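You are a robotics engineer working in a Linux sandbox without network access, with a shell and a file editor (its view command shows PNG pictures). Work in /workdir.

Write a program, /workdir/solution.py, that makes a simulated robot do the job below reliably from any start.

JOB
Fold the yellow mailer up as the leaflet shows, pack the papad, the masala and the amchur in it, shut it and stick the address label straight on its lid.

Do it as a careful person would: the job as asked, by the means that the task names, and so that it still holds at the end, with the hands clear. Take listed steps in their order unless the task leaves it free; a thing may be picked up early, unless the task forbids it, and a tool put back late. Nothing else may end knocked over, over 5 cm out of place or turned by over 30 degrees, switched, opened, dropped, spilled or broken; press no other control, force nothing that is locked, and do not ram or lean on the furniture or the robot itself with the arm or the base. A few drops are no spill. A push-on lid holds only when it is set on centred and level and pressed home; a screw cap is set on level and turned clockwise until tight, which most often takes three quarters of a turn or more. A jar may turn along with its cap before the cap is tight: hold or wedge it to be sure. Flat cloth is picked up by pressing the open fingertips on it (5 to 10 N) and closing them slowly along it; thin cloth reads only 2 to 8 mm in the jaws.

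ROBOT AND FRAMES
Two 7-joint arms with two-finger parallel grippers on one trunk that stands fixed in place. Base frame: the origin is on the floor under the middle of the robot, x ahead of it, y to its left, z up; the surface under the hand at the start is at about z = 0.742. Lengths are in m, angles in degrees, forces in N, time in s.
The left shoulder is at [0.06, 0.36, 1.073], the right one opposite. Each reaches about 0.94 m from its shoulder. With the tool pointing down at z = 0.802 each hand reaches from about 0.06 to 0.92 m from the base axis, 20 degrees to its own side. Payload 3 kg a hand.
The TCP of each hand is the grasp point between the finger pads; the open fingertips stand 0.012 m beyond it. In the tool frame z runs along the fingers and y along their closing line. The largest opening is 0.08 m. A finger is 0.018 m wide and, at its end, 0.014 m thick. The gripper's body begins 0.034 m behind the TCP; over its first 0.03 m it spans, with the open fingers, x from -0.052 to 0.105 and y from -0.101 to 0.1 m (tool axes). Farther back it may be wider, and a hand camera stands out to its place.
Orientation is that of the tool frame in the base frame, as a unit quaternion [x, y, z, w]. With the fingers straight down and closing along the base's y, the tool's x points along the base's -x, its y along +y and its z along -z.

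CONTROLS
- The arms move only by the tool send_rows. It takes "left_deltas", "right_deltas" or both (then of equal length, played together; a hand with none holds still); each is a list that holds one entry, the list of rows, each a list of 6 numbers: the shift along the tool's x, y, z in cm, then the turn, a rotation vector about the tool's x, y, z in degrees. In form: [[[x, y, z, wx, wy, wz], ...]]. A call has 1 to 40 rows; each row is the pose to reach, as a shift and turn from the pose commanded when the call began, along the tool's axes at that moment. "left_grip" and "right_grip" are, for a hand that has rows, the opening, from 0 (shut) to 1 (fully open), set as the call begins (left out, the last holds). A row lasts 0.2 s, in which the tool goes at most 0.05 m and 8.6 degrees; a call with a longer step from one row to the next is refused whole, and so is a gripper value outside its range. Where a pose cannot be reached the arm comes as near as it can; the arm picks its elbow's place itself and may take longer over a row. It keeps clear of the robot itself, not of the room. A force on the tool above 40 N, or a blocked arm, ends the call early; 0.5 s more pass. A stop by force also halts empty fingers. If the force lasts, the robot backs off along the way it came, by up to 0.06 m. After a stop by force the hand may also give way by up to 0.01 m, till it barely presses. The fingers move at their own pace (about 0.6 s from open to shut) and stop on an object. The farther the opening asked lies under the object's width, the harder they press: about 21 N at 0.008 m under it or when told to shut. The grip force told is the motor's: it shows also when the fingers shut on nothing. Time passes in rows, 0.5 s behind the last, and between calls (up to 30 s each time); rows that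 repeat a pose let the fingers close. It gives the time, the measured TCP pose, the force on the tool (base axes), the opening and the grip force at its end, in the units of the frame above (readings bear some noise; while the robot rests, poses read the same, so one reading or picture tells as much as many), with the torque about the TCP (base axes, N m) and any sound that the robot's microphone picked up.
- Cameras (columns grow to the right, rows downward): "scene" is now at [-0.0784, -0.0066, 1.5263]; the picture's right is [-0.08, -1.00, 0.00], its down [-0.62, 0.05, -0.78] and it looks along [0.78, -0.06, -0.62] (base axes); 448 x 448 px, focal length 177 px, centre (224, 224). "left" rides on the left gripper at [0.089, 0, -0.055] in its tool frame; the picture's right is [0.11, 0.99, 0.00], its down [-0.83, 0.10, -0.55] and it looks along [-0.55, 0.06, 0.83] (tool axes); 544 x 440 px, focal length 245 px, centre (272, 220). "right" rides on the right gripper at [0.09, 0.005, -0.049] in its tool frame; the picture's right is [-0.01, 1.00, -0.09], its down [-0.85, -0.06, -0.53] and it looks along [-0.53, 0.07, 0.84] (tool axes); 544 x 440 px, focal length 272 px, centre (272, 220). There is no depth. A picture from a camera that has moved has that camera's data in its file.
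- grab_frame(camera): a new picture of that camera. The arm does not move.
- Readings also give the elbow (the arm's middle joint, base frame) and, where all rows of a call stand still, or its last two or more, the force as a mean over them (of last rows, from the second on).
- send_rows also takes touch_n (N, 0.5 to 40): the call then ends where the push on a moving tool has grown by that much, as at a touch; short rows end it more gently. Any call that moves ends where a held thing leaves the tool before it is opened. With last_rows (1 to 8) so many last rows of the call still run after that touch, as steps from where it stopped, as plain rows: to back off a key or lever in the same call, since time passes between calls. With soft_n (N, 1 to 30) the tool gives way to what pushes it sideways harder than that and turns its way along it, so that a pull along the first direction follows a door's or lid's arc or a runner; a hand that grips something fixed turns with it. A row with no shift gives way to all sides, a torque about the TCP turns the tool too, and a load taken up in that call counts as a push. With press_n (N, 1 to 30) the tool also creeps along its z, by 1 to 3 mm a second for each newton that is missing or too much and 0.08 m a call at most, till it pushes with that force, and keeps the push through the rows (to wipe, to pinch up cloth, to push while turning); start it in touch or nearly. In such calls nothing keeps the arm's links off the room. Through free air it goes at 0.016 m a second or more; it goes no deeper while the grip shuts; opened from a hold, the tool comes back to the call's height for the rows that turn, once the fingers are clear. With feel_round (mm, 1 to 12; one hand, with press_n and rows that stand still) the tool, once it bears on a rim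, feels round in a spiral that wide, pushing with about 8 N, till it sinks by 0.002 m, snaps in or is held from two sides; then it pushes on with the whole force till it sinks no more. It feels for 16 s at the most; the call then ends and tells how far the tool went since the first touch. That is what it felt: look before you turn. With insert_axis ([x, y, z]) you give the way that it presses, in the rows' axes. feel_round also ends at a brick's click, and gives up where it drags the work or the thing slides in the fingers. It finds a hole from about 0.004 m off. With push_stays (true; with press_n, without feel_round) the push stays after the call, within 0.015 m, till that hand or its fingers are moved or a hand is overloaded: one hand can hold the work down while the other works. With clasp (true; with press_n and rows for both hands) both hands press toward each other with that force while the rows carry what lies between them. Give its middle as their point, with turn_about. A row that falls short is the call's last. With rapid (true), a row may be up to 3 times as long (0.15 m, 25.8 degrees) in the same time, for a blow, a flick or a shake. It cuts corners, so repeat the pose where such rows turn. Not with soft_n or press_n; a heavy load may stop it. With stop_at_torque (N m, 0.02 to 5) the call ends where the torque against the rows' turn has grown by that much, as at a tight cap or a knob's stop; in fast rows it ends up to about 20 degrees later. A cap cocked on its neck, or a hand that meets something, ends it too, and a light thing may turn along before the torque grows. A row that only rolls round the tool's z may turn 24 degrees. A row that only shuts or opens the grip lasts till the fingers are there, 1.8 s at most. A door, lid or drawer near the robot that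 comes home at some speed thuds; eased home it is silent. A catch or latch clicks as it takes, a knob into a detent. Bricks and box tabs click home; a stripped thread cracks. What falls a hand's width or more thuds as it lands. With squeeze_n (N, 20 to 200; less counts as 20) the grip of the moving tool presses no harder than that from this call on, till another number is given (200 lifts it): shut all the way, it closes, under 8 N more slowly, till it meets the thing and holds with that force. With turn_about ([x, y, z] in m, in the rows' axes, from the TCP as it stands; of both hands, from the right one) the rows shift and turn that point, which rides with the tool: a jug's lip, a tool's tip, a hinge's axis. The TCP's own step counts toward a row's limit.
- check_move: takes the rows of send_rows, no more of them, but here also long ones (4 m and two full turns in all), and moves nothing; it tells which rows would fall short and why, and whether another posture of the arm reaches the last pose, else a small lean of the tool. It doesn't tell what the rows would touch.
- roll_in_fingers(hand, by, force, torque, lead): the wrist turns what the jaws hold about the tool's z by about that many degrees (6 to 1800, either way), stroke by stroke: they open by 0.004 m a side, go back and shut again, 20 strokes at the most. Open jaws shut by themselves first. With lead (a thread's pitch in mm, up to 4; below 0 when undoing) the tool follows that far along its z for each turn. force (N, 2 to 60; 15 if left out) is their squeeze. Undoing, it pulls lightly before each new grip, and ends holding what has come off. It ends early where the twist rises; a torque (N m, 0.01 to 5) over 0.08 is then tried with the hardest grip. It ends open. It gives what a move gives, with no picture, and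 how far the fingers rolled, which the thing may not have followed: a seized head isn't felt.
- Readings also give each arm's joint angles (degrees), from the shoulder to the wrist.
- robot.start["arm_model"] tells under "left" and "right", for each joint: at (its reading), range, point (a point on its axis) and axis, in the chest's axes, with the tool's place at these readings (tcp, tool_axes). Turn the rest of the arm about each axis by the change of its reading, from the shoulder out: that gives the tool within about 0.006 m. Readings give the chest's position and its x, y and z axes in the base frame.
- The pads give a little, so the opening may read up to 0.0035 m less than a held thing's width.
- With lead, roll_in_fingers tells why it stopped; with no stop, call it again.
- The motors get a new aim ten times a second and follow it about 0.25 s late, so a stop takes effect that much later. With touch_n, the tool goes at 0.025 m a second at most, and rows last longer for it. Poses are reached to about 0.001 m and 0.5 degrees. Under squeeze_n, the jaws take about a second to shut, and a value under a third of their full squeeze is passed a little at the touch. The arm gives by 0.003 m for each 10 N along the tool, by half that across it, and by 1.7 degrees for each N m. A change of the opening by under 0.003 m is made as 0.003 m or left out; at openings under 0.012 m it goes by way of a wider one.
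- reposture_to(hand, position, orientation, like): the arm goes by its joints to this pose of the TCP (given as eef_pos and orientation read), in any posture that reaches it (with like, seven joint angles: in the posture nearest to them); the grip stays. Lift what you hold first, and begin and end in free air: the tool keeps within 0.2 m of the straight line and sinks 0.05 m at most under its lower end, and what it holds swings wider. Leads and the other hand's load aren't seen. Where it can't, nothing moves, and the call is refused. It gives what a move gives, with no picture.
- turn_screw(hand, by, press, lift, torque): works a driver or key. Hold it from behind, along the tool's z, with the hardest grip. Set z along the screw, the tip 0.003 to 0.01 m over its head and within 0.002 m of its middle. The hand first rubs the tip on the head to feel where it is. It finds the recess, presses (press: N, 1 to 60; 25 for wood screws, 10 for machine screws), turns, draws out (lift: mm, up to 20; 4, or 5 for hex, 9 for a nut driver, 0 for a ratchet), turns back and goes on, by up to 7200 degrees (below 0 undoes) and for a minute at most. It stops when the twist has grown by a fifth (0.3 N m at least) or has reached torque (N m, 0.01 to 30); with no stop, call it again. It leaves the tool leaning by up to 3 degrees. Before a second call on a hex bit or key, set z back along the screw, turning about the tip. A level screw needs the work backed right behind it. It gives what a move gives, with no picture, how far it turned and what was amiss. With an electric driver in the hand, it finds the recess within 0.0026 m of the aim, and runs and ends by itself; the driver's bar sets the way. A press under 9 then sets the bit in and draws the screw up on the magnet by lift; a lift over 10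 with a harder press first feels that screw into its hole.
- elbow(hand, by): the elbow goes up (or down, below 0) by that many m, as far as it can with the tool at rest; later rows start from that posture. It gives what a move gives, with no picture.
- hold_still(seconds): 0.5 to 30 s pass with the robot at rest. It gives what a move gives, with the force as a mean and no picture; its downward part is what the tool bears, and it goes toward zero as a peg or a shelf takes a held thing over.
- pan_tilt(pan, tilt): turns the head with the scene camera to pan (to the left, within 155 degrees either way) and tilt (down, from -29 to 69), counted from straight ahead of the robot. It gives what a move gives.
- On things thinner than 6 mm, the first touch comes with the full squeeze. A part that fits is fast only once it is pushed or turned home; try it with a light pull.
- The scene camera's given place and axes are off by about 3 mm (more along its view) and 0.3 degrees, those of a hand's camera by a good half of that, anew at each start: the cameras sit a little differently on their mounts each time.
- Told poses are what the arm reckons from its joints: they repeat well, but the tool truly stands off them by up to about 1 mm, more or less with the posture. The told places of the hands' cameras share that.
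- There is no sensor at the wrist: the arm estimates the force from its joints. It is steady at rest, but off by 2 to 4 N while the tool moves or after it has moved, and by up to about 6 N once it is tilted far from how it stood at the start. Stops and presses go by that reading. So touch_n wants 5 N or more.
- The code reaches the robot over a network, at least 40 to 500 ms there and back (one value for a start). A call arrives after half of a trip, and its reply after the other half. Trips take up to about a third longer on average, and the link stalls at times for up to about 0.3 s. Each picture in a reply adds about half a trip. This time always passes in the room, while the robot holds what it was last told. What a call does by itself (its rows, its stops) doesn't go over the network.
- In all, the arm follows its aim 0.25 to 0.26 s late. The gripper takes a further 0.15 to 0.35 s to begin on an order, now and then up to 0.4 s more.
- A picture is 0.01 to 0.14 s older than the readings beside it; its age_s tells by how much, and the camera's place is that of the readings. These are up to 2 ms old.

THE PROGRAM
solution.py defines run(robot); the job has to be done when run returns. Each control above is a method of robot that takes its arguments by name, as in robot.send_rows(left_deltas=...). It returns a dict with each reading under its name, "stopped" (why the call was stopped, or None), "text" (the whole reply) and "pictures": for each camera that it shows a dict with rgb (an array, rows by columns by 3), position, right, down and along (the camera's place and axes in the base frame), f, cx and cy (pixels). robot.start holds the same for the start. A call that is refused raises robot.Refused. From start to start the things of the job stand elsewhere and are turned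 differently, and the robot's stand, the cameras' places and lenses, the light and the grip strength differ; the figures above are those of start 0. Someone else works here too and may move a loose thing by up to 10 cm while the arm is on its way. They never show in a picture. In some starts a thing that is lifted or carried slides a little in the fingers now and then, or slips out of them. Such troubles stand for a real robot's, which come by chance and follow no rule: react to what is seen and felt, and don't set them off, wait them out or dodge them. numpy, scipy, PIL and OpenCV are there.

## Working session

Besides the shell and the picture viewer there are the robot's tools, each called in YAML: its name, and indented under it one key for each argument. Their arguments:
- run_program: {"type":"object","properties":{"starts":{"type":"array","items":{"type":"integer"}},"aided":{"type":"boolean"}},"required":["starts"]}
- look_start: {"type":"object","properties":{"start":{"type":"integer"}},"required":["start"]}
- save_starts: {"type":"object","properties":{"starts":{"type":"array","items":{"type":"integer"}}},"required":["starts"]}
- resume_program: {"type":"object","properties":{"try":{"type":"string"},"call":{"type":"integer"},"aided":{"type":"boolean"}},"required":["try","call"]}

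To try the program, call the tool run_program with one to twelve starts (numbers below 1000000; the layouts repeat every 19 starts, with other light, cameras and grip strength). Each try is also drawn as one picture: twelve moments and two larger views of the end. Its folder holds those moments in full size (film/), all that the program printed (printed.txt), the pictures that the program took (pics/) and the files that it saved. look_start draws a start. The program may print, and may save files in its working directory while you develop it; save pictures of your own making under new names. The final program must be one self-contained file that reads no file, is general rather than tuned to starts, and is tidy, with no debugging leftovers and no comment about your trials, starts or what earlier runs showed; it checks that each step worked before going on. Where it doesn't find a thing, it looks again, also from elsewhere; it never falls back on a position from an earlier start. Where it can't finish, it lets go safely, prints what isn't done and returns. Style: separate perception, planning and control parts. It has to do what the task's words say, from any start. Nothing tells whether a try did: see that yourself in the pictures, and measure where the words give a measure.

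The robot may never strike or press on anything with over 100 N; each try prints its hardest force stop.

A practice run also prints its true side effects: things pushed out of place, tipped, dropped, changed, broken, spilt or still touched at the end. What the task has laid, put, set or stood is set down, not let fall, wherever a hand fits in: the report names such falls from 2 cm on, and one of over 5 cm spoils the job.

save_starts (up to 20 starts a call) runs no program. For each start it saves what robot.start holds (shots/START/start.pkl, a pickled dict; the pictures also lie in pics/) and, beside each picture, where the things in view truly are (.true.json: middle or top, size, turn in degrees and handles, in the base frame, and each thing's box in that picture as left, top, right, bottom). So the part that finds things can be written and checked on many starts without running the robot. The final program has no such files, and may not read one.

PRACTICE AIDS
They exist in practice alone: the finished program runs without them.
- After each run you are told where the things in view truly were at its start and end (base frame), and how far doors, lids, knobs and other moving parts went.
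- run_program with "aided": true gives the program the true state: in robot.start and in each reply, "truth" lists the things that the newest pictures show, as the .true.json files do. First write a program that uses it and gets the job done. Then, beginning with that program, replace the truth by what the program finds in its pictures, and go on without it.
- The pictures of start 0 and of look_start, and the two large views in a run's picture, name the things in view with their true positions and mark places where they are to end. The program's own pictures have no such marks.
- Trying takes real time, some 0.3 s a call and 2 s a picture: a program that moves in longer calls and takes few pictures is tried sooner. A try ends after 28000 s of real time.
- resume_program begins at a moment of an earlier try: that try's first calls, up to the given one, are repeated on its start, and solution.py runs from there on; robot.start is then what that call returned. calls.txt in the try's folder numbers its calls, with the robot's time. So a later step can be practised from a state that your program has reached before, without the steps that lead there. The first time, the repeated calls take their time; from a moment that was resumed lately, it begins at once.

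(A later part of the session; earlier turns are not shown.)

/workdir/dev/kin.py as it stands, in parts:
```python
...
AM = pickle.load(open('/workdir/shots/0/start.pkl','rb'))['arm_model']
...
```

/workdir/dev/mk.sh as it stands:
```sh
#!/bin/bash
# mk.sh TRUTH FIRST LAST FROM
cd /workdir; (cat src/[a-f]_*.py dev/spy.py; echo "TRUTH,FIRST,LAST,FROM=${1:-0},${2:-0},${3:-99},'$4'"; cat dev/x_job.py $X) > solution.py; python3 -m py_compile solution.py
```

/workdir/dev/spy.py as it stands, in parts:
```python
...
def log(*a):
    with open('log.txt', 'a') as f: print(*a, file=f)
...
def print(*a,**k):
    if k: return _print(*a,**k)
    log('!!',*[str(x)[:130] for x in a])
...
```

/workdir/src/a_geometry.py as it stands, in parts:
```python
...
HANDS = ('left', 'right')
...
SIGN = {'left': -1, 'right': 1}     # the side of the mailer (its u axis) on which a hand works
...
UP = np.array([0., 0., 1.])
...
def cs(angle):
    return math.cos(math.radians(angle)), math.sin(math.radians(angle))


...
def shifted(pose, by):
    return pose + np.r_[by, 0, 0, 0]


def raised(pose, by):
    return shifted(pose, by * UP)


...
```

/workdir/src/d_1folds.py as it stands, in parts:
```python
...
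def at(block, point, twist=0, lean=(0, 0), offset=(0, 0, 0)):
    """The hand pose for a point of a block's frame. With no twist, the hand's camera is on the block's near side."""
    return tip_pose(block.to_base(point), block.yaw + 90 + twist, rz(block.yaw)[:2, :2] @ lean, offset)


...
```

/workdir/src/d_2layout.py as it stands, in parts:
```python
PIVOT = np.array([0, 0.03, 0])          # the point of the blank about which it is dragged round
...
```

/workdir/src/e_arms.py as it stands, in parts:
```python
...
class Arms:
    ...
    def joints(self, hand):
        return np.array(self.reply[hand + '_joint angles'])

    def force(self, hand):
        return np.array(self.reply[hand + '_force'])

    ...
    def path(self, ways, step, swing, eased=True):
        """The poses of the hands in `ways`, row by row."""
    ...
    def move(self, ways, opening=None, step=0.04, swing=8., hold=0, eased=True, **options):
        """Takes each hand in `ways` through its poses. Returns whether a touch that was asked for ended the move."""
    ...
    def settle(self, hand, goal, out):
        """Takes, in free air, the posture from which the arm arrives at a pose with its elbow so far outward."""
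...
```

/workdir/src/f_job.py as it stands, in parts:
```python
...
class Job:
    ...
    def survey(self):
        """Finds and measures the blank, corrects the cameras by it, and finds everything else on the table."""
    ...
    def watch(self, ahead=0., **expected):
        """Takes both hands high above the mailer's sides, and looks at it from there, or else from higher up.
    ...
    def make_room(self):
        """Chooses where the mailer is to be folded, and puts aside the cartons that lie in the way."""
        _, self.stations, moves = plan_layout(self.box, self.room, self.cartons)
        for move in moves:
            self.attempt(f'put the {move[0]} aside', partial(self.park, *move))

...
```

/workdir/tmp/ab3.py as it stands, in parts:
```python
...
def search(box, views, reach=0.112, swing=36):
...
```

run_program:
  starts: [93,74,1043,1011,82,87,89]
  aided: true

```text
start 93: the program ran to its end; ended at 299 s after 170 calls; force stops 8, the hardest at 44 N; side effects: none; picture: runs/093_start93/film.png
truly, at the start (base frame, m): yellow mailer middle [0.421, -0.297, 0.748], turned -85.0 degrees; papad middle [0.637, -0.011, 0.756], turned -112.0 degrees; yellow mailer inside top [0.426, -0.297, 0.749], turned -85.0 degrees; masala middle [0.548, -0.099, 0.757], turned 20.0 degrees; amchur middle [0.563, 0.06, 0.757], turned -123.0 degrees; address label middle [0.411, -0.587, 0.822], turned -130.0 degrees; yellow mailer right front ear middle [0.349, -0.416, 0.748], turned to -0.0 degrees (shut 90.0, open 0.0); yellow mailer right outer wall middle [0.432, -0.417, 0.748], turned to -0.0 degrees (shut 90.0, open 0.0); yellow mailer right wall top middle [0.435, -0.449, 0.748], turned to -0.0 degrees (shut 90.0, open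 0.0); yellow mailer right inner wall middle [0.437, -0.48, 0.748], turned to -0.0 degrees (shut 90.0, open 0.0); yellow mailer right back ear middle [0.513, -0.402, 0.748], turned to 0.0 degrees (shut 90.0, open 0.0); yellow mailer front wall middle [0.338, -0.305, 0.748], turned to 0.0 degrees (shut 90.0, open 0.0); label feeder middle [0.446, -0.617, 0.784], turned -130.0 degrees; yellow mailer back wall middle [0.505, -0.29, 0.748], turned to -0.0 degrees (shut 90.0, open 0.0); yellow mailer right lid wing middle [0.596, -0.384, 0.748], turned to 0.0 degrees (shut 90.0, open 0.0); yellow mailer left inner wall middle [0.405, -0.114, 0.748], turned to -0.0 degrees (shut 90.0, open 0.0)
truly, at the end (base frame, m): yellow mailer middle [0.465, -0.035, 0.748], turned -87.0 degrees; papad middle [0.781, 0.005, 0.756], turned -13.0 degrees; yellow mailer inside top [0.469, -0.035, 0.75], turned -87.0 degrees; masala middle [0.798, 0.078, 0.757], turned -14.0 degrees; amchur middle [0.599, 0.143, 0.757], turned -103.0 degrees; address label middle [0.411, -0.587, 0.822], turned -130.0 degrees; yellow mailer right inner wall middle [0.476, -0.219, 0.748], turned to 0.0 degrees (shut 90.0, open 0.0); yellow mailer left inner wall middle [0.454, 0.148, 0.748], turned to 0.0 degrees (shut 90.0, open 0.0); yellow mailer right wall top middle [0.474, -0.187, 0.748], turned to 0.0 degrees (shut 90.0, open 0.0); yellow mailer left wall top middle [0.456, 0.117, 0.748], turned to 0.1 degrees (shut 90.0, open 0.0); yellow mailer right outer wall middle [0.472, -0.155, 0.748], turned to 0.0 degrees (shut 90.0, open 0.0); yellow mailer left outer wall middle [0.458, 0.085, 0.748], turned to -0.0 degrees (shut 90.0, open 0.0); yellow mailer left front ear middle [0.376, 0.072, 0.748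], turned to 0.0 degrees (shut 90.0, open 0.0); yellow mailer right front ear middle [0.389, -0.152, 0.748], turned to 0.0 degrees (shut 90.0, open 0.0); yellow mailer right back ear middle [0.554, -0.142, 0.748], turned to 0.0 degrees (shut 90.0, open 0.0); yellow mailer left back ear middle [0.541, 0.082, 0.748], turned to 0.0 degrees (shut 90.0, open 0.0)
truly, parts that move: yellow mailer right front ear turns from 90 (shut) to 0 (open) degrees: -0 at the start, -0 to -0 on the way, 0 at the end; yellow mailer right outer wall turns from 90 (shut) to 0 (open) degrees: -0 at the start, -0 to 0.1 on the way, 0 at the end; yellow mailer right wall top turns from 90 (shut) to 0 (open) degrees: -0 at the start, -0 to -0 on the way, 0 at the end; yellow mailer right inner wall turns from 90 (shut) to 0 (open) degrees: -0 at the start, -0 to -0 on the way, 0 at the end; yellow mailer right back ear turns from 90 (shut) to 0 (open) degrees: 0 at the start, 0 to 0 on the way, 0 at the end; yellow mailer front wall turns from 90 (shut) to 0 (open) degrees: 0 at the start, 0 to 0 on the way, 0 at the end; yellow mailer back wall turns from 90 (shut) to 0 (open) degrees: -0 at the start, -0 to -0 on the way, -0 at the end; yellow mailer right lid wing turns from 90 (shut) to 0 (open) degrees: 0 at the start, 0 to 0 on the way, 0 at the end

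start 74: the program ran to its end; ended at 454 s after 269 calls; force stops 17, the hardest at 62 N; side effects: none; picture: runs/093_start74/film.png
truly, at the start (base frame, m): yellow mailer middle [0.421, -0.297, 0.748], turned -85.0 degrees; papad middle [0.637, -0.011, 0.756], turned -112.0 degrees; yellow mailer inside top [0.426, -0.297, 0.749], turned -85.0 degrees; masala middle [0.548, -0.099, 0.757], turned 20.0 degrees; amchur middle [0.563, 0.06, 0.757], turned -123.0 degrees; address label middle [0.411, -0.588, 0.822], turned -130.0 degrees; yellow mailer right front ear middle [0.349, -0.416, 0.748], turned to -0.0 degrees (shut 90.0, open 0.0); yellow mailer right outer wall middle [0.432, -0.418, 0.748], turned to -0.0 degrees (shut 90.0, open 0.0); yellow mailer right wall top middle [0.434, -0.449, 0.748], turned to -0.0 degrees (shut 90.0, open 0.0); yellow mailer front wall middle [0.338, -0.305, 0.748], turned to 0.0 degrees (shut 90.0, open 0.0); yellow mailer right inner wall middle [0.437, -0.48, 0.748], turned to -0.0 degrees (shut 90.0, open 0.0); yellow mailer left lid wing middle [0.579, -0.182, 0.748], turned to 0.0 degrees (shut 90.0, open 0.0); yellow mailer left back ear middle [0.494, -0.178, 0.748], turned to 0.0 degrees (shut 90.0, open 0.0); yellow mailer left inner wall middle [0.405, -0.114, 0.748], turned to -0.0 degrees (shut 90.0, open 0.0); yellow mailer right back ear middle [0.513, -0.402, 0.748], turned to 0.0 degrees (shut 90.0, open 0.0); label feeder middle [0.445, -0.617, 0.784], turned -130.0 degrees
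truly, at the end (base frame, m): yellow mailer middle [0.468, -0.016, 0.748], turned -84.0 degrees; papad middle [0.786, -0.011, 0.756], turned -6.0 degrees; yellow mailer inside top [0.473, -0.015, 0.75], turned -84.0 degrees; masala middle [0.799, 0.08, 0.757], turned -58.0 degrees; amchur middle [0.749, -0.107, 0.757], turned -21.0 degrees; address label middle [0.411, -0.588, 0.822], turned -130.0 degrees; yellow mailer left inner wall middle [0.448, 0.167, 0.748], turned to 0.0 degrees (shut 90.0, open 0.0); yellow mailer right inner wall middle [0.489, -0.199, 0.748], turned to 0.0 degrees (shut 90.0, open 0.0); yellow mailer left wall top middle [0.451, 0.136, 0.748], turned to 0.4 degrees (shut 90.0, open 0.0); yellow mailer right wall top middle [0.485, -0.168, 0.748], turned to 0.1 degrees (shut 90.0, open 0.0); yellow mailer left outer wall middle [0.455, 0.104, 0.748], turned to 0.0 degrees (shut 90.0, open 0.0); yellow mailer right outer wall middle [0.482, -0.136, 0.748], turned to -0.0 degrees (shut 90.0, open 0.0); yellow mailer right front ear middle [0.399, -0.137, 0.748], turned to 0.0 degrees (shut 90.0, open 0.0); yellow mailer left front ear middle [0.374, 0.087, 0.748], turned to 0.0 degrees (shut 90.0, open 0.0); yellow mailer left back ear middle [0.538, 0.105, 0.748], turned to 0.0 degrees (shut 90.0, open 0.0); yellow mailer right back ear middle [0.563, -0.118, 0.748], turned to 0.1 degrees (shut 90.0, open 0.0)
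truly, parts that move: yellow mailer right front ear turns from 90 (shut) to 0 (open) degrees: -0 at the start, -0 to -0 on the way, 0 at the end; yellow mailer right outer wall turns from 90 (shut) to 0 (open) degrees: -0 at the start, -0 to 0.1 on the way, -0 at the end; yellow mailer right wall top turns from 90 (shut) to 0 (open) degrees: -0 at the start, -0 to 0.1 on the way, 0.1 at the end; yellow mailer front wall turns from 90 (shut) to 0 (open) degrees: 0 at the start, 0 to 0 on the way, 0 at the end; yellow mailer right inner wall turns from 90 (shut) to 0 (open) degrees: -0 at the start, -0 to -0 on the way, 0 at the end; yellow mailer left lid wing turns from 90 (shut) to 0 (open) degrees: 0 at the start, 0 to 0 on the way, 0 at the end; yellow mailer left back ear turns from 90 (shut) to 0 (open) degrees: 0 at the start, 0 to 0 on the way, 0 at the end; yellow mailer left inner wall turns from 90 (shut) to 0 (open) degrees: -0 at the start, -0 to -0 on the way, 0 at the end

start 1043: the program ran to its end; ended at 377 s after 193 calls; force stops 9, the hardest at 41 N; side effects: none; picture: runs/093_start1043/film.png
truly, at the start (base frame, m): yellow mailer middle [0.421, -0.297, 0.748], turned -85.0 degrees; papad middle [0.637, -0.011, 0.756], turned -112.0 degrees; yellow mailer inside top [0.426, -0.297, 0.749], turned -85.0 degrees; masala middle [0.548, -0.099, 0.757], turned 20.0 degrees; amchur middle [0.563, 0.06, 0.757], turned -123.0 degrees; address label middle [0.411, -0.587, 0.822], turned -130.0 degrees; label feeder middle [0.446, -0.617, 0.784], turned -130.0 degrees; yellow mailer right inner wall middle [0.437, -0.48, 0.748], turned to -0.0 degrees (shut 90.0, open 0.0); yellow mailer right wall top middle [0.435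, -0.449, 0.748], turned to -0.0 degrees (shut 90.0, open 0.0); yellow mailer left inner wall middle [0.405, -0.114, 0.748], turned to -0.0 degrees (shut 90.0, open 0.0); yellow mailer right outer wall middle [0.432, -0.417, 0.748], turned to -0.0 degrees (shut 90.0, open 0.0); yellow mailer left wall top middle [0.408, -0.145, 0.748], turned to -0.0 degrees (shut 90.0, open 0.0); yellow mailer right back ear middle [0.513, -0.402, 0.748], turned to 0.0 degrees (shut 90.0, open 0.0); yellow mailer right front ear middle [0.349, -0.416, 0.748], turned to -0.0 degrees (shut 90.0, open 0.0); yellow mailer left outer wall middle [0.411, -0.177, 0.748], turned to -0.0 degrees (shut 90.0, open 0.0); yellow mailer left back ear middle [0.494, -0.178, 0.748], turned to 0.0 degrees (shut 90.0, open 0.0)
truly, at the end (base frame, m): yellow mailer middle [0.465, -0.033, 0.748], turned -87.0 degrees; papad middle [0.784, 0.011, 0.756], turned -13.0 degrees; yellow mailer inside top [0.47, -0.033, 0.75], turned -87.0 degrees; masala middle [0.799, 0.084, 0.757], turned -13.0 degrees; amchur middle [0.585, 0.151, 0.757], turned -103.0 degrees; address label middle [0.411, -0.587, 0.822], turned -130.0 degrees; yellow mailer left inner wall middle [0.455, 0.151, 0.748], turned to 0.0 degrees (shut 90.0, open 0.0); yellow mailer right inner wall middle [0.476, -0.216, 0.748], turned to 0.0 degrees (shut 90.0, open 0.0); yellow mailer left wall top middle [0.457, 0.119, 0.748], turned to 0.1 degrees (shut 90.0, open 0.0); yellow mailer right wall top middle [0.474, -0.185, 0.748], turned to 0.0 degrees (shut 90.0, open 0.0); yellow mailer left outer wall middle [0.459, 0.087, 0.748], turned to -0.0 degrees (shut 90.0, open 0.0); yellow mailer right outer wall middle [0.472, -0.153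, 0.748], turned to 0.0 degrees (shut 90.0, open 0.0); yellow mailer left front ear middle [0.377, 0.075, 0.748], turned to 0.0 degrees (shut 90.0, open 0.0); yellow mailer right front ear middle [0.389, -0.15, 0.748], turned to 0.0 degrees (shut 90.0, open 0.0); yellow mailer right back ear middle [0.554, -0.14, 0.748], turned to 0.0 degrees (shut 90.0, open 0.0); yellow mailer left back ear middle [0.541, 0.084, 0.748], turned to 0.0 degrees (shut 90.0, open 0.0)
truly, parts that move: yellow mailer right inner wall turns from 90 (shut) to 0 (open) degrees: -0 at the start, -0 to -0 on the way, 0 at the end; yellow mailer right wall top turns from 90 (shut) to 0 (open) degrees: -0 at the start, -0 to -0 on the way, 0 at the end; yellow mailer left inner wall turns from 90 (shut) to 0 (open) degrees: -0 at the start, -0 to -0 on the way, 0 at the end; yellow mailer right outer wall turns from 90 (shut) to 0 (open) degrees: -0 at the start, -0 to -0 on the way, 0 at the end; yellow mailer left wall top turns from 90 (shut) to 0 (open) degrees: -0 at the start, -0 to 0.1 on the way, 0.1 at the end; yellow mailer right back ear turns from 90 (shut) to 0 (open) degrees: 0 at the start, 0 to 0 on the way, 0 at the end; yellow mailer right front ear turns from 90 (shut) to 0 (open) degrees: -0 at the start, -0 to -0 on the way, 0 at the end; yellow mailer left outer wall turns from 90 (shut) to 0 (open) degrees: -0 at the start, -0 to -0 on the way, -0 at the end

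start 1011: the program ran to its end; ended at 186 s after 94 calls; force stops 1, the hardest at 40 N; side effects: none; picture: runs/093_start1011/film.png
truly, at the start (base frame, m): yellow mailer middle [0.449, -0.037, 0.738], turned -79.0 degrees; papad middle [0.577, 0.329, 0.745], turned -80.0 degrees; yellow mailer inside top [0.454, -0.036, 0.739], turned -79.0 degrees; masala middle [0.659, 0.22, 0.747], turned -43.0 degrees; amchur middle [0.477, 0.308, 0.747], turned 34.0 degrees; address label middle [0.526, -0.348, 0.812], turned -70.0 degrees; yellow mailer right back ear middle [0.555, -0.135, 0.738], turned to 0.0 degrees (shut 90.0, open 0.0); yellow mailer right outer wall middle [0.474, -0.163, 0.738], turned to -0.0 degrees (shut 90.0, open 0.0); yellow mailer back wall middle [0.534, -0.02, 0.738], turned to -0.0 degrees (shut 90.0, open 0.0); yellow mailer right wall top middle [0.481, -0.198, 0.738], turned to -0.0 degrees (shut 90.0, open 0.0); yellow mailer right lid wing middle [0.639, -0.111, 0.738], turned to 0.0 degrees (shut 90.0, open 0.0); yellow mailer right inner wall middle [0.487, -0.232, 0.738], turned to -0.0 degrees (shut 90.0, open 0.0); yellow mailer right front ear middle [0.389, -0.168, 0.738], turned to -0.0 degrees (shut 90.0, open 0.0); yellow mailer lid middle [0.617, -0.004, 0.738], turned to -0.0 degrees (shut 90.0, open 0.0); yellow mailer front wall middle [0.365, -0.053, 0.738], turned to -0.0 degrees (shut 90.0, open 0.0); label feeder middle [0.569, -0.333, 0.774], turned -70.0 degrees
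truly, at the end (base frame, m): yellow mailer middle [0.451, 0.051, 0.738], turned -73.0 degrees; papad middle [0.687, 0.415, 0.745], turned 12.0 degrees; yellow mailer inside top [0.455, 0.052, 0.739], turned -73.0 degrees; masala middle [0.707, 0.313, 0.747], turned -78.0 degrees; amchur middle [0.54, 0.446, 0.747], turned 12.0 degrees; address label middle [0.526, -0.348, 0.812], turned -70.0 degrees; yellow mailer right wall top middle [0.499, -0.106, 0.738], turned to 0.0 degrees (shut 90.0, open 0.0); yellow mailer right inner wall middle [0.509, -0.139, 0.738], turned to 0.0 degrees (shut 90.0, open 0.0); yellow mailer left inner wall middle [0.394, 0.241, 0.738], turned to 0.0 degrees (shut 90.0, open 0.0); yellow mailer left wall top middle [0.404, 0.208, 0.738], turned to 0.1 degrees (shut 90.0, open 0.0); yellow mailer right outer wall middle [0.489, -0.072, 0.738], turned to 0.0 degrees (shut 90.0, open 0.0); yellow mailer left outer wall middle [0.414, 0.174, 0.738], turned to -0.0 degrees (shut 90.0, open 0.0); yellow mailer left front ear middle [0.336, 0.138, 0.738], turned to 0.0 degrees (shut 90.0, open 0.0); yellow mailer right front ear middle [0.404, -0.086, 0.738], turned to 0.0 degrees (shut 90.0, open 0.0); yellow mailer right back ear middle [0.566, -0.036, 0.738], turned to 0.0 degrees (shut 90.0, open 0.0); yellow mailer left back ear middle [0.498, 0.187, 0.738], turned to 0.0 degrees (shut 90.0, open 0.0)
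truly, parts that move: yellow mailer right back ear turns from 90 (shut) to 0 (open) degrees: 0 at the start, 0 to 0 on the way, 0 at the end; yellow mailer right outer wall turns from 90 (shut) to 0 (open) degrees: -0 at the start, -0 to -0 on the way, 0 at the end; yellow mailer back wall turns from 90 (shut) to 0 (open) degrees: -0 at the start, -0 to -0 on the way, -0 at the end; yellow mailer right wall top turns from 90 (shut) to 0 (open) degrees: -0 at the start, -0 to -0 on the way, 0 at the end; yellow mailer right lid wing turns from 90 (shut) to 0 (open) degrees: 0 at the start, 0 to 0 on the way, 0 at the end; yellow mailer right inner wall turns from 90 (shut) to 0 (open) degrees: -0 at the start, -0 to -0 on the way, 0 at the end; yellow mailer right front ear turns from 90 (shut) to 0 (open) degrees: -0 at the start, -0 to -0 on the way, 0 at the end; yellow mailer lid turns from 90 (shut) to 0 (open) degrees: -0 at the start, -0 to -0 on the way, 0 at the end

start 82: the program ran to its end; ended at 129 s after 59 calls; force stops 0; side effects: none; picture: runs/093_start82/film.png
truly, at the start (base frame, m): yellow mailer middle [0.46, 0.011, 0.733], turned -69.0 degrees; papad middle [0.34, 0.372, 0.741], turned -91.0 degrees; yellow mailer inside top [0.464, 0.012, 0.734], turned -69.0 degrees; masala middle [0.564, 0.322, 0.742], turned 120.0 degrees; amchur middle [0.515, 0.475, 0.742], turned -163.0 degrees; address label middle [0.7, -0.266, 0.807], turned -93.0 degrees; yellow mailer right wall top middle [0.517, -0.136, 0.733], turned to -0.0 degrees (shut 90.0, open 0.0); yellow mailer right outer wall middle [0.505, -0.105, 0.733], turned to -0.0 degrees (shut 90.0, open 0.0); yellow mailer right inner wall middle [0.529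, -0.166, 0.733], turned to -0.0 degrees (shut 90.0, open 0.0); yellow mailer right back ear middle [0.575, -0.066, 0.733], turned to 0.0 degrees (shut 90.0, open 0.0); yellow mailer right front ear middle [0.428, -0.124, 0.733], turned to -0.0 degrees (shut 90.0, open 0.0); yellow mailer right lid wing middle [0.647, -0.029, 0.733], turned to 0.0 degrees (shut 90.0, open 0.0); yellow mailer back wall middle [0.536, 0.04, 0.733], turned to -0.0 degrees (shut 90.0, open 0.0); yellow mailer front wall middle [0.385, -0.018, 0.733], turned to 0.0 degrees (shut 90.0, open 0.0); yellow mailer lid middle [0.609, 0.069, 0.733], turned to -0.0 degrees (shut 90.0, open 0.0); label feeder middle [0.746, -0.268, 0.769], turned -93.0 degrees
truly, at the end (base frame, m): yellow mailer middle [0.459, -0.051, 0.733], turned -77.0 degrees; papad middle [0.426, 0.339, 0.741], turned -78.0 degrees; yellow mailer inside top [0.463, -0.05, 0.735], turned -77.0 degrees; masala middle [0.564, 0.322, 0.742], turned 120.0 degrees; amchur middle [0.515, 0.475, 0.742], turned -163.0 degrees; address label middle [0.7, -0.266, 0.807], turned -93.0 degrees; yellow mailer left wall top middle [0.424, 0.103, 0.733], turned to 0.0 degrees (shut 90.0, open 0.0); yellow mailer left inner wall middle [0.417, 0.134, 0.733], turned to 0.0 degrees (shut 90.0, open 0.0); yellow mailer right inner wall middle [0.501, -0.236, 0.733], turned to 0.0 degrees (shut 90.0, open 0.0); yellow mailer right wall top middle [0.493, -0.205, 0.733], turned to 0.1 degrees (shut 90.0, open 0.0); yellow mailer left outer wall middle [0.431, 0.07, 0.733], turned to 0.0 degrees (shut 90.0, open 0.0); yellow mailer right outer wall middle [0.486, -0.173, 0.733], turned to -0.0 degrees (shut 90.0, open 0.0); yellow mailer left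 front ear middle [0.357, 0.042, 0.733], turned to 0.0 degrees (shut 90.0, open 0.0); yellow mailer right front ear middle [0.406, -0.179, 0.733], turned to 0.0 degrees (shut 90.0, open 0.0); yellow mailer left back ear middle [0.511, 0.077, 0.733], turned to 0.0 degrees (shut 90.0, open 0.0); yellow mailer right back ear middle [0.561, -0.144, 0.733], turned to 0.0 degrees (shut 90.0, open 0.0)
truly, parts that move: yellow mailer right wall top turns from 90 (shut) to 0 (open) degrees: -0 at the start, -0 to 0.1 on the way, 0.1 at the end; yellow mailer right outer wall turns from 90 (shut) to 0 (open) degrees: -0 at the start, -0 to -0 on the way, -0 at the end; yellow mailer right inner wall turns from 90 (shut) to 0 (open) degrees: -0 at the start, -0 to -0 on the way, 0 at the end; yellow mailer right back ear turns from 90 (shut) to 0 (open) degrees: 0 at the start, 0 to 0 on the way, 0 at the end; yellow mailer right front ear turns from 90 (shut) to 0 (open) degrees: -0 at the start, -0 to -0 on the way, 0 at the end; yellow mailer right lid wing turns from 90 (shut) to 0 (open) degrees: 0 at the start, 0 to 0 on the way, 0 at the end; yellow mailer back wall turns from 90 (shut) to 0 (open) degrees: -0 at the start, -0 to -0 on the way, -0 at the end; yellow mailer front wall turns from 90 (shut) to 0 (open) degrees: 0 at the start, 0 to 0 on the way, 0 at the end

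start 87: the program ran to its end; ended at 238 s after 115 calls; force stops 0; side effects: none; picture: runs/093_start87/film.png
truly, at the start (base frame, m): yellow mailer middle [0.6, -0.261, 0.74], turned 27.0 degrees; papad middle [0.69, 0.031, 0.748], turned 87.0 degrees; yellow mailer inside top [0.599, -0.257, 0.741], turned 27.0 degrees; masala middle [0.817, 0.105, 0.749], turned -166.0 degrees; amchur middle [0.78, -0.087, 0.748], turned 135.0 degrees; address label middle [0.629, -0.625, 0.814], turned -101.0 degrees; yellow mailer right lid wing middle [0.614, -0.074, 0.74], turned to 0.0 degrees (shut 90.0, open 0.0); yellow mailer left front ear middle [0.541, -0.38, 0.74], turned to -0.0 degrees (shut 90.0, open 0.0); yellow mailer left inner wall middle [0.442, -0.341, 0.74], turned to -0.0 degrees (shut 90.0, open 0.0); yellow mailer left wall top middle [0.47, -0.327, 0.74], turned to -0.0 degrees (shut 90.0, open 0.0); yellow mailer left outer wall middle [0.497, -0.313, 0.74], turned to -0.0 degrees (shut 90.0, open 0.0); yellow mailer tuck flap middle [0.494, -0.05, 0.74], turned to -0.0 degrees (shut 90.0, open 0.0); yellow mailer right back ear middle [0.66, -0.142, 0.74], turned to 0.0 degrees (shut 90.0, open 0.0); yellow mailer lid middle [0.528, -0.118, 0.74], turned to -0.0 degrees (shut 90.0, open 0.0); yellow mailer front wall middle [0.637, -0.333, 0.74], turned to 0.0 degrees (shut 90.0, open 0.0); yellow mailer left back ear middle [0.469, -0.238, 0.74], turned to 0.0 degrees (shut 90.0, open 0.0)
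truly, at the end (base frame, m): yellow mailer middle [0.581, -0.064, 0.74], turned -73.0 degrees; papad middle [0.702, 0.16, 0.748], turned 171.0 degrees; yellow mailer inside top [0.585, -0.062, 0.741], turned -73.0 degrees; masala middle [0.822, 0.155, 0.749], turned 170.0 degrees; amchur middle [0.813, -0.346, 0.748], turned 171.0 degrees; address label middle [0.629, -0.625, 0.814], turned -101.0 degrees; yellow mailer left inner wall middle [0.529, 0.105, 0.74], turned to -0.0 degrees (shut 90.0, open 0.0); yellow mailer right inner wall middle [0.633, -0.233, 0.74], turned to 0.0 degrees (shut 90.0, open 0.0); yellow mailer left wall top middle [0.538, 0.076, 0.74], turned to 0.0 degrees (shut 90.0, open 0.0); yellow mailer right wall top middle [0.624, -0.204, 0.74], turned to 0.0 degrees (shut 90.0, open 0.0); yellow mailer left outer wall middle [0.547, 0.047, 0.74], turned to -0.0 degrees (shut 90.0, open 0.0); yellow mailer right outer wall middle [0.615, -0.174, 0.74], turned to 0.0 degrees (shut 90.0, open 0.0); yellow mailer right front ear middle [0.536, -0.189, 0.74], turned to 0.0 degrees (shut 90.0, open 0.0); yellow mailer left front ear middle [0.474, 0.015, 0.74], turned to 0.0 degrees (shut 90.0, open 0.0); yellow mailer left back ear middle [0.626, 0.062, 0.74], turned to -0.0 degrees (shut 90.0, open 0.0); yellow mailer right back ear middle [0.689, -0.143, 0.74], turned to 0.1 degrees (shut 90.0, open 0.0)
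truly, parts that move: yellow mailer right lid wing turns from 90 (shut) to 0 (open) degrees: 0 at the start, 0 to 0.1 on the way, 0.1 at the end; yellow mailer left front ear turns from 90 (shut) to 0 (open) degrees: -0 at the start, -0 to -0 on the way, 0 at the end; yellow mailer left inner wall turns from 90 (shut) to 0 (open) degrees: -0 at the start, -0 to -0 on the way, -0 at the end; yellow mailer left wall top turns from 90 (shut) to 0 (open) degrees: -0 at the start, -0 to -0 on the way, 0 at the end; yellow mailer left outer wall turns from 90 (shut) to 0 (open) degrees: -0 at the start, -0 to -0 on the way, -0 at the end; yellow mailer tuck flap turns from 90 (shut) to 0 (open) degrees: -0 at the start, -0 to -0 on the way, 0 at the end; yellow mailer right back ear turns from 90 (shut) to 0 (open) degrees: 0 at the start, 0 to 0.1 on the way, 0.1 at the end; yellow mailer lid turns from 90 (shut) to 0 (open) degrees: -0 at the start, -0 to -0 on the way, 0 at the end

start 89: the program ran to its end; ended at 285 s after 134 calls; force stops 0; side effects: none; picture: runs/093_start89/film.png
truly, at the start (base frame, m): yellow mailer middle [0.721, -0.014, 0.733], turned 64.0 degrees; papad middle [0.802, 0.336, 0.741], turned 59.0 degrees; yellow mailer inside top [0.717, -0.012, 0.735], turned 64.0 degrees; masala middle [0.71, 0.343, 0.742], turned -147.0 degrees; amchur middle [0.718, 0.25, 0.742], turned -22.0 degrees; address label middle [0.636, -0.282, 0.807], turned -111.0 degrees; yellow mailer left wall top middle [0.659, -0.143, 0.733], turned to -0.0 degrees (shut 90.0, open 0.0); yellow mailer left outer wall middle [0.672, -0.116, 0.733], turned to -0.0 degrees (shut 90.0, open 0.0); yellow mailer left back ear middle [0.605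, -0.074, 0.733], turned to 0.0 degrees (shut 90.0, open 0.0); yellow mailer left inner wall middle [0.646, -0.17, 0.733], turned to 0.0 degrees (shut 90.0, open 0.0); yellow mailer left front ear middle [0.746, -0.142, 0.733], turned to -0.0 degrees (shut 90.0, open 0.0); label feeder middle [0.678, -0.299, 0.769], turned -111.0 degrees; yellow mailer left lid wing middle [0.537, -0.03, 0.733], turned to 0.0 degrees (shut 90.0, open 0.0); yellow mailer back wall middle [0.649, 0.021, 0.733], turned to -0.0 degrees (shut 90.0, open 0.0); yellow mailer tuck flap middle [0.511, 0.087, 0.733], turned to -0.0 degrees (shut 90.0, open 0.0); yellow mailer right lid wing middle [0.618, 0.14, 0.733], turned to 0.0 degrees (shut 90.0, open 0.0)
truly, at the end (base frame, m): yellow mailer middle [0.708, 0.043, 0.733], turned -58.0 degrees; papad middle [0.852, 0.328, 0.741], turned -10.0 degrees; yellow mailer inside top [0.712, 0.045, 0.735], turned -58.0 degrees; masala middle [0.838, 0.436, 0.742], turned 170.0 degrees; amchur middle [0.735, 0.453, 0.742], turned 35.0 degrees; address label middle [0.636, -0.282, 0.807], turned -111.0 degrees; yellow mailer left inner wall middle [0.617, 0.19, 0.733], turned to -0.0 degrees (shut 90.0, open 0.0); yellow mailer right inner wall middle [0.799, -0.105, 0.733], turned to 0.0 degrees (shut 90.0, open 0.0); yellow mailer left wall top middle [0.632, 0.165, 0.733], turned to -0.0 degrees (shut 90.0, open 0.0); yellow mailer right wall top middle [0.784, -0.08, 0.733], turned to 0.0 degrees (shut 90.0, open 0.0); yellow mailer right outer wall middle [0.767, -0.054, 0.733], turned to 0.0 degrees (shut 90.0, open 0.0); yellow mailer left outer wall middle [0.649, 0.139, 0.733], turned to 0.0 degrees (shut 90.0, open 0.0); yellow mailer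 right front ear middle [0.696, -0.088, 0.733], turned to 0.1 degrees (shut 90.0, open 0.0); yellow mailer left front ear middle [0.586, 0.091, 0.733], turned to 0.0 degrees (shut 90.0, open 0.0); yellow mailer left back ear middle [0.72, 0.173, 0.733], turned to 0.0 degrees (shut 90.0, open 0.0); yellow mailer right back ear middle [0.83, -0.006, 0.733], turned to 0.1 degrees (shut 90.0, open 0.0)
truly, parts that move: yellow mailer left wall top turns from 90 (shut) to 0 (open) degrees: -0 at the start, -0 to -0 on the way, -0 at the end; yellow mailer left outer wall turns from 90 (shut) to 0 (open) degrees: -0 at the start, -0 to -0 on the way, 0 at the end; yellow mailer left back ear turns from 90 (shut) to 0 (open) degrees: 0 at the start, 0 to 0.1 on the way, 0 at the end; yellow mailer left inner wall turns from 90 (shut) to 0 (open) degrees: 0 at the start, 0 to 0 on the way, -0 at the end; yellow mailer left front ear turns from 90 (shut) to 0 (open) degrees: -0 at the start, -0 to -0 on the way, 0 at the end; yellow mailer left lid wing turns from 90 (shut) to 0 (open) degrees: 0 at the start, 0 to 0.1 on the way, 0.1 at the end; yellow mailer back wall turns from 90 (shut) to 0 (open) degrees: -0 at the start, -0 to -0 on the way, -0 at the end; yellow mailer tuck flap turns from 90 (shut) to 0 (open) degrees: -0 at the start, -0 to -0 on the way, 0 at the end
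```

```bash
cd /workdir && cp src_bak_090/d_2layout.py src/d_2layout.py && python3 - <<'E'
import json,numpy as np
for d in ('093_start74','092_start93'):
    R=[]
    for l in open(f'runs/{d}/raw.jsonl'):
        try: R.append(json.loads(l))
        except: pass
    first=True
    for i,r in enumerate(R):
        if r['where'][:1]==['slide+11']:
            p=R[i-1]
            if first and r['stopped']: print(r['stopped']); first=False
            print(r['n'],'S' if r['stopped'] else '-',f"{r['time']-p['time']:.1f}s",(r['stopped'] or '')[8:17],np.round(np.subtract(r['right_eef_pos'],p['right_eef_pos'])*1000).astype(int),np.round(p['right_joint angles']).astype(int),np.round(r['right_joint angles']).astype(int), R[i-4]['call'][:4])
E
python3 - <<'E'
import sys; sys.path.insert(0,'/workdir/dev')
import kin; print(kin.AM['right']['range'])
E
sed -n '/^class ArmModel/,/^@dataclass/p' src/a_geometry.py
```

```text
stopped in row 7 (right hand): the force on the tool passed its limit at 40 N (the readings are from after the stop); the commanded pose is now the measured one
78 S 1.9s in row 7  [-1 58  0] [-64  33  47 147 -73  26 -42] [-58  34  49 147 -74  28 -33] repo
88 S 1.8s in row 7  [ 7 49  1] [-54  31  44 148 -70  24 -36] [-48  33  46 146 -70  27 -30] grab
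98 S 1.1s in row 3  [ 0 11  0] [-42  29  40 147 -65  22 -32] [-42  30  41 146 -66  23 -30] grab
108 S 1.4s in row 5  [-6 28  0] [-37  28  37 147 -63  21 -32] [-34  28  37 147 -63  21 -28] grab
119 S 0.9s in row 2  [1 3 0] [-50  38  52 145 -75  32 -21] [-49  38  52 145 -75  32 -21] repo
130 S 1.6s in row 6  [ 9 31  0] [-44  35  48 145 -71  28 -22] [-40  37  49 142 -70  31 -20] repo
140 S 1.0s in row 2  [2 3 0] [-36  34  44 143 -66  27 -22] [-35  34  44 143 -66  27 -22] grab
154 S 1.2s in row 3  [ 4 12  0] [-32  32  41 143 -64  25 -23] [-30  33  42 142 -63  26 -22] grab
165 S 1.0s in row 3  [2 6 0] [-26  31  38 143 -59  24 -24] [-26  31  38 142 -59  24 -24] repo
176 S 1.2s in row 4  [ 5 13  0] [-40  40  51 141 -71  34 -16] [-38  41  51 139 -71  35 -16] repo
186 S 1.1s in row 3  [5 8 0] [-34  37  48 140 -67  31 -17] [-33  38  48 139 -67  32 -17] grab
196 S 1.2s in row 3  [ 6 10  0] [-28  35  43 140 -63  28 -17] [-27  36  44 138 -62  29 -19] grab
207 S 2.0s in row 8  [31 28  0] [-21  33  39 140 -58  26 -19] [-19  37  40 132 -56  30 -26] repo
218 S 1.1s in row 3  [7 4 0] [-29  41  49 135 -67  35 -12] [-29  42  50 134 -67  36 -14] repo
232 - 1.7s  [36 18  0] [-27  40  47 135 -65  34 -12] [-25  45  48 128 -64  38 -22] grab
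243 S 3.2s in row 14 [16 43  0] [-26  40  42 136 -60  19 -20] [-23  45  45 129 -57  24 -27] repo
253 S 1.4s in row 5  [  4 -13   0] [-19  42  41 131 -54  20 -24] [-21  41  41 132 -54  20 -26] grab
263 S 1.4s in row 4  [  3 -10   0] [-18  39  38 133 -48  18 -31] [-19  39  38 133 -48  18 -32] grab
stopped in row 18 (right hand): the force on the tool passed its limit at 40 N (the readings are from after the stop); the commanded pose is now the measured one
78 S 4.0s in row 18 [ -1 165   0] [-69  34  46 149 -56  18 -62] [-42  34  43 147 -62  15 -34] repo
88 S 1.5s in row 5  [ 8 19  0] [-42  32  40 149 -58  12 -37] [-40  33  40 147 -58  13 -36] grab
98 S 1.4s in row 5  [ 5 13  0] [-35  31  37 149 -51  10 -41] [-34  31  37 147 -51  10 -40] grab
108 S 1.3s in row 4  [ 7 17  0] [-29  29  33 149 -45   8 -43] [-27  30  34 147 -45   9 -42] grab
118 S 1.1s in row 3  [5 9 0] [-23  28  30 149 -38   6 -46] [-22  29  31 147 -37   8 -46] grab
129 S 1.3s in row 4  [3 6 0] [-26  31  34 146 -47   9 -39] [-26  31  34 145 -46  10 -39] repo
140 S 2.0s in row 8  [17 34  0] [-21  29  31 147 -39   8 -43] [-17  32  32 142 -38  11 -42] repo
155 S 1.6s in row 6  [11 17  0] [-31  38  42 140 -61  17 -24] [-29  40  44 137 -59  20 -26] repo
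165 - 1.6s  [16 21  0] [-25  37  40 139 -54  16 -27] [-24  40  41 134 -53  19 -31] grab
[[-164.0, 164.0], [-99.0, 99.0], [-164.0, 164.0], [6.0, 174.0], [-164.0, 164.0], [-33.0, 179.0], [-209.0, 119.0]]
class ArmModel:
    """The kinematics of one arm."""

    def __init__(self, told, chest):
        self.zero, self.range = np.array(told['at']), np.array(told['range'])
        self.points = np.array(told['point'] + [told['tcp']]) + chest
        self.axes, self.tool = unit(told['axis']), np.array(told['tool_axes']).T

    def place(self, joints):
        """The places of the joints and the TCP, the joints' axes, and the tool's axes."""
        turned, shift, points, axes = np.eye(3), np.zeros(3), [], []
        for point, axis, angle in zip(self.points, self.axes, joints - self.zero):
            points.append(turned @ point + shift)
            axes.append(turned @ axis)
            step = turn(axis * angle)
            turned, shift = turned @ step, shift + turned @ (point - step @ point)
        return np.array(points + [turned @ self.points[-1] + shift]), np.array(axes), turned @ self.tool

    def reach(self, pose, joints, elbow=None):
        """The joint angles nearest to `joints` that give a pose, or None.

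        `elbow` is how far the elbow is to stand to the left of the line from the shoulder to the wrist.
        """
        for _ in range(40):
            points, axes, tool = self.place(joints)
            error = np.r_[pose[:3] - points[-1], Rotation.from_matrix(tool_axes(pose) @ tool.T).as_rotvec()]
            slope = np.vstack([np.cross(axes, points[-1] - points[:-1]).T, axes.T])
            if elbow is not None:
                left = unit(np.cross(UP, points[5] - points[0]))
                error = np.r_[error, elbow - (points[3] - points[0]) @ left]
                slope = np.vstack([slope, np.cross(axes, points[3] - points[:-1]) @ left * (np.arange(7) < 3)])
            if np.abs(error).max() < 1e-3:
                return joints
            step = np.degrees(slope.T @ np.linalg.solve(slope @ slope.T + 1e-4 * np.eye(len(error)), error))
            joints = np.clip(joints + step * min(1, 25 / np.abs(step).max()), *self.range.T)
        return None

    def balls(self, joints):
        """Balls that cover the arm from the shoulder to the wrist."""
        points = self.place(joints)[0]
        return lift(np.vstack([np.linspace(points[0], points[3], 5), np.linspace(points[3], points[5], 8)[1:]]), 0.08)


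@dataclass
```

```bash
cd /workdir && cat > tmp/x3.py <<'E'
def custom(job):
    job.survey(); job.make_room(); arms=job.arms
    for name,zr,out,step,lean,op in (('base',0,.14,.01,10,.008),('light',.0017,.14,.01,10,.008),('elbow0',0,0.,.01,10,.008),('slow',0,.14,.003,10,.008),('lean14',0,.14,.01,14,.008),('open',0,.14,.01,10,.05),('shut',0,.14,.01,10,0),('fast',0,.14,.025,10,.008),('elbow.22',0,.22,.01,10,.008)):
        box=job.watch(); twist=-90-box.yaw; across=np.array([*cs(twist),0])
        def P(h,dy): return {hand:shifted(at(box,PIVOT+s*0.1*across+UP*(h+zr*(s>0)),twist+s*90,s*(lean if s>0 else 10)*across[:2]),(0.3*dy,dy,0)) for hand,s in SIGN.items()}
        for hand,p in P(0.13,0).items(): arms.settle(hand,p,out if hand=='right' else .14)
        for h,st in ((0.13,.04),(0.008,.04),(0.0015,.0015)): arms.move(P(h,0),op,st)
        res=[f'F{arms.force("left")[2]:.0f},{arms.force("right")[2]:.0f}']
        for dy in (0.11,0,0.11,0,0.11,0):
            n=[]
            while len(n)<6:
                try: arms.move(P(0.0015,dy),step=step); break
                except Failed as e:
                    n.append(str(e).split('(')[1][0]+re.search(r'at (\d+) N',str(e)).group(1) if ' N' in str(e) else str(e)[:30])
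                    with contextlib.suppress(Failed): arms.move({h:np.r_[arms.aim[h][:2],p[2:]] for h,p in P(0.0015,dy).items()},step=.0015)
            res.append(','.join(n) or '-')
        log('VAR',name,*res,np.round(arms.joints('right')))
        arms.move({hand:raised(arms.aim[hand],0.09) for hand in HANDS})
E
X=tmp/x3.py dev/mk.sh 0 0 3
```

```text
(no output)
```

run_program:
  starts: [93,74]
  aided: true

```text
start 93: the program ran to its end; ended at 521 s after 279 calls; force stops 39, the hardest at 51 N; side effects: none; picture: runs/094_start93/film.png
truly, at the start (base frame, m): yellow mailer middle [0.421, -0.297, 0.748], turned -85.0 degrees; papad middle [0.637, -0.011, 0.756], turned -112.0 degrees; yellow mailer inside top [0.426, -0.297, 0.749], turned -85.0 degrees; masala middle [0.548, -0.099, 0.757], turned 20.0 degrees; amchur middle [0.563, 0.06, 0.757], turned -123.0 degrees; address label middle [0.411, -0.587, 0.822], turned -130.0 degrees; yellow mailer right front ear middle [0.349, -0.416, 0.748], turned to -0.0 degrees (shut 90.0, open 0.0); yellow mailer right outer wall middle [0.432, -0.417, 0.748], turned to -0.0 degrees (shut 90.0, open 0.0); yellow mailer right wall top middle [0.435, -0.449, 0.748], turned to -0.0 degrees (shut 90.0, open 0.0); yellow mailer right inner wall middle [0.437, -0.48, 0.748], turned to -0.0 degrees (shut 90.0, open 0.0); yellow mailer right back ear middle [0.513, -0.402, 0.748], turned to 0.0 degrees (shut 90.0, open 0.0); yellow mailer front wall middle [0.338, -0.305, 0.748], turned to 0.0 degrees (shut 90.0, open 0.0); label feeder middle [0.446, -0.617, 0.784], turned -130.0 degrees; yellow mailer back wall middle [0.505, -0.29, 0.748], turned to -0.0 degrees (shut 90.0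, open 0.0); yellow mailer right lid wing middle [0.596, -0.384, 0.748], turned to 0.0 degrees (shut 90.0, open 0.0); yellow mailer left inner wall middle [0.405, -0.114, 0.748], turned to -0.0 degrees (shut 90.0, open 0.0)
truly, at the end (base frame, m): yellow mailer middle [0.456, -0.328, 0.748], turned -107.0 degrees; papad middle [0.775, -0.023, 0.756], turned -14.0 degrees; yellow mailer inside top [0.46, -0.329, 0.75], turned -107.0 degrees; masala middle [0.799, 0.08, 0.757], turned -59.0 degrees; amchur middle [0.599, 0.144, 0.757], turned -103.0 degrees; address label middle [0.411, -0.589, 0.822], turned -130.0 degrees; yellow mailer left outer wall middle [0.492, -0.213, 0.748], turned to -0.0 degrees (shut 90.0, open 0.0); yellow mailer right back ear middle [0.501, -0.459, 0.748], turned to 0.0 degrees (shut 90.0, open 0.0); yellow mailer left wall top middle [0.501, -0.182, 0.748], turned to 0.4 degrees (shut 90.0, open 0.0); yellow mailer right outer wall middle [0.42, -0.443, 0.748], turned to -0.0 degrees (shut 90.0, open 0.0); yellow mailer left back ear middle [0.568, -0.245, 0.748], turned to 0.1 degrees (shut 90.0, open 0.0); yellow mailer left inner wall middle [0.51, -0.152, 0.748], turned to 0.1 degrees (shut 90.0, open 0.0); yellow mailer right wall top middle [0.411, -0.473, 0.748], turned to 0.1 degrees (shut 90.0, open 0.0); yellow mailer left front ear middle [0.41, -0.196, 0.748], turned to 0.0 degrees (shut 90.0, open 0.0); yellow mailer back wall middle [0.536, -0.353, 0.748], turned to -0.0 degrees (shut 90.0, open 0.0); yellow mailer right lid wing middle [0.585, -0.474, 0.748], turned to 0.4 degrees (shut 90.0, open 0.0)
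truly, parts that move: yellow mailer right front ear turns from 90 (shut) to 0 (open) degrees: -0 at the start, -0 to 0.1 on the way, 0 at the end; yellow mailer right outer wall turns from 90 (shut) to 0 (open) degrees: -0 at the start, -0 to -0 on the way, -0 at the end; yellow mailer right wall top turns from 90 (shut) to 0 (open) degrees: -0 at the start, -0 to 1 on the way, 0.1 at the end; yellow mailer right inner wall turns from 90 (shut) to 0 (open) degrees: -0 at the start, -0 to 0.3 on the way, 0.2 at the end; yellow mailer right back ear turns from 90 (shut) to 0 (open) degrees: 0 at the start, 0 to 0.2 on the way, 0 at the end; yellow mailer front wall turns from 90 (shut) to 0 (open) degrees: 0 at the start, 0 to 0 on the way, 0 at the end; yellow mailer back wall turns from 90 (shut) to 0 (open) degrees: -0 at the start, -0 to -0 on the way, -0 at the end; yellow mailer right lid wing turns from 90 (shut) to 0 (open) degrees: 0 at the start, 0 to 0.5 on the way, 0.4 at the end

start 74: the program ran to its end; ended at 518 s after 277 calls; force stops 38, the hardest at 68 N; side effects: none; picture: runs/094_start74/film.png
truly, at the start (base frame, m): yellow mailer middle [0.421, -0.297, 0.748], turned -85.0 degrees; papad middle [0.637, -0.011, 0.756], turned -112.0 degrees; yellow mailer inside top [0.426, -0.297, 0.749], turned -85.0 degrees; masala middle [0.548, -0.099, 0.757], turned 20.0 degrees; amchur middle [0.563, 0.06, 0.757], turned -123.0 degrees; address label middle [0.411, -0.588, 0.822], turned -130.0 degrees; yellow mailer right front ear middle [0.349, -0.416, 0.748], turned to -0.0 degrees (shut 90.0, open 0.0); yellow mailer right outer wall middle [0.432, -0.418, 0.748], turned to -0.0 degrees (shut 90.0, open 0.0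); yellow mailer right wall top middle [0.434, -0.449, 0.748], turned to -0.0 degrees (shut 90.0, open 0.0); yellow mailer front wall middle [0.338, -0.305, 0.748], turned to 0.0 degrees (shut 90.0, open 0.0); yellow mailer right inner wall middle [0.437, -0.48, 0.748], turned to -0.0 degrees (shut 90.0, open 0.0); yellow mailer left lid wing middle [0.579, -0.182, 0.748], turned to 0.0 degrees (shut 90.0, open 0.0); yellow mailer left back ear middle [0.494, -0.178, 0.748], turned to 0.0 degrees (shut 90.0, open 0.0); yellow mailer left inner wall middle [0.405, -0.114, 0.748], turned to -0.0 degrees (shut 90.0, open 0.0); yellow mailer right back ear middle [0.513, -0.402, 0.748], turned to 0.0 degrees (shut 90.0, open 0.0); label feeder middle [0.445, -0.617, 0.784], turned -130.0 degrees
truly, at the end (base frame, m): yellow mailer middle [0.455, -0.327, 0.748], turned -107.0 degrees; papad middle [0.6, 0.145, 0.756], turned -13.0 degrees; yellow mailer inside top [0.459, -0.328, 0.75], turned -107.0 degrees; masala middle [0.777, 0.058, 0.757], turned -58.0 degrees; amchur middle [0.438, 0.184, 0.757], turned -103.0 degrees; address label middle [0.41, -0.589, 0.822], turned -130.0 degrees; yellow mailer left outer wall middle [0.489, -0.211, 0.748], turned to -0.0 degrees (shut 90.0, open 0.0); yellow mailer right back ear middle [0.501, -0.458, 0.748], turned to 0.0 degrees (shut 90.0, open 0.0); yellow mailer left wall top middle [0.498, -0.181, 0.748], turned to 0.4 degrees (shut 90.0, open 0.0); yellow mailer right outer wall middle [0.42, -0.442, 0.748], turned to -0.0 degrees (shut 90.0, open 0.0); yellow mailer left back ear middle [0.566, -0.243, 0.748], turned to 0.2 degrees (shut 90.0, open 0.0); yellow mailer left inner wall middle [0.507, -0.151, 0.748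], turned to 0.0 degrees (shut 90.0, open 0.0); yellow mailer right wall top middle [0.411, -0.473, 0.748], turned to 0.2 degrees (shut 90.0, open 0.0); yellow mailer left front ear middle [0.408, -0.195, 0.748], turned to 0.1 degrees (shut 90.0, open 0.0); yellow mailer back wall middle [0.535, -0.351, 0.748], turned to -0.0 degrees (shut 90.0, open 0.0); yellow mailer right lid wing middle [0.585, -0.472, 0.748], turned to 0.1 degrees (shut 90.0, open 0.0)
truly, parts that move: yellow mailer right front ear turns from 90 (shut) to 0 (open) degrees: -0 at the start, -0 to -0 on the way, 0 at the end; yellow mailer right outer wall turns from 90 (shut) to 0 (open) degrees: -0 at the start, -0 to 0.1 on the way, -0 at the end; yellow mailer right wall top turns from 90 (shut) to 0 (open) degrees: -0 at the start, -0 to 0.7 on the way, 0.2 at the end; yellow mailer front wall turns from 90 (shut) to 0 (open) degrees: 0 at the start, 0 to 0 on the way, 0 at the end; yellow mailer right inner wall turns from 90 (shut) to 0 (open) degrees: -0 at the start, -0 to 0.2 on the way, 0.2 at the end; yellow mailer left lid wing turns from 90 (shut) to 0 (open) degrees: 0 at the start, 0 to 0 on the way, 0 at the end; yellow mailer left back ear turns from 90 (shut) to 0 (open) degrees: 0 at the start, 0 to 0.2 on the way, 0.2 at the end; yellow mailer left inner wall turns from 90 (shut) to 0 (open) degrees: -0 at the start, -0 to 0.1 on the way, 0 at the end
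```

```bash
cd /workdir && grep -h "VAR\|Error\|FAILED" runs/094_start*/log.txt | cut -c1-200
```

```text
VAR base F7,9 - - - - - - [-69.  34.  46. 149. -56.  18. -63.]
VAR light F7,5 - - r40 - - - [-67.  33.  44. 148. -51.  18. -67.]
VAR elbow0 F6,8 r40,r40 - r40,r40,r40 r40 - - [-64.  32.  42. 148. -45.  17. -72.]
VAR slow F7,9 - - - - - - [-63.  32.  40. 147. -41.  16. -76.]
VAR lean14 F7,9 r40 - r40 - r40,r40 - [-65.  34.  43. 146. -32.  17. -85.]
VAR open F6,10 - - r40 - - r40 [-58.  31.  37. 145. -32.  16. -82.]
VAR shut F7,10 r40,r40 - r43 - r40,r50 - [-70.  37.  46. 143. -52.  22. -69.]
VAR fast F8,8 r51,r40,r40 l40,l40,r40 r42,r49,r40,r40 r46,r68 r50,r41 l40,r40 [-65.  34.  42. 144. -44.  19. -75.]
VAR elbow.22 F6,8 r40 l40 r40 - r40 - [-85.  52.  59. 140. -70.  37. -59.]
VAR base F6,10 - - - l40 - - [-68.  34.  46. 149. -55.  18. -63.]
VAR light F4,5 - - - - - - [-74.  38.  49. 147. -60.  22. -62.]
VAR elbow0 F4,10 r40,r47 - r40 - r51 - [-69.  35.  46. 147. -54.  20. -66.]
VAR slow F4,10 - - - - - - [-70.  36.  46. 146. -53.  20. -67.]
VAR lean14 F3,13 - - - l40 l40,r40 l40 [-74.  39.  48. 144. -47.  22. -74.]
VAR open F5,10 r40,r40 - r40 l40 - - [-66.  35.  43. 144. -45.  20. -74.]
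VAR shut F6,10 r40 r40 r40 - - - [-64.  34.  42. 144. -42.  19. -75.]
VAR fast F4,9 r40,r42,r40 l40,l40 r40,r40,r43,r40,r40 l40,r40,l40,l40 r40,r40,r40 r44,l40 [-64.  33.  41. 144. -41.  18. -77.]
VAR elbow.22 F3,9 r40 - r40 l40 r40 - [-84.  51.  58. 140. -68.  36. -60.]
```

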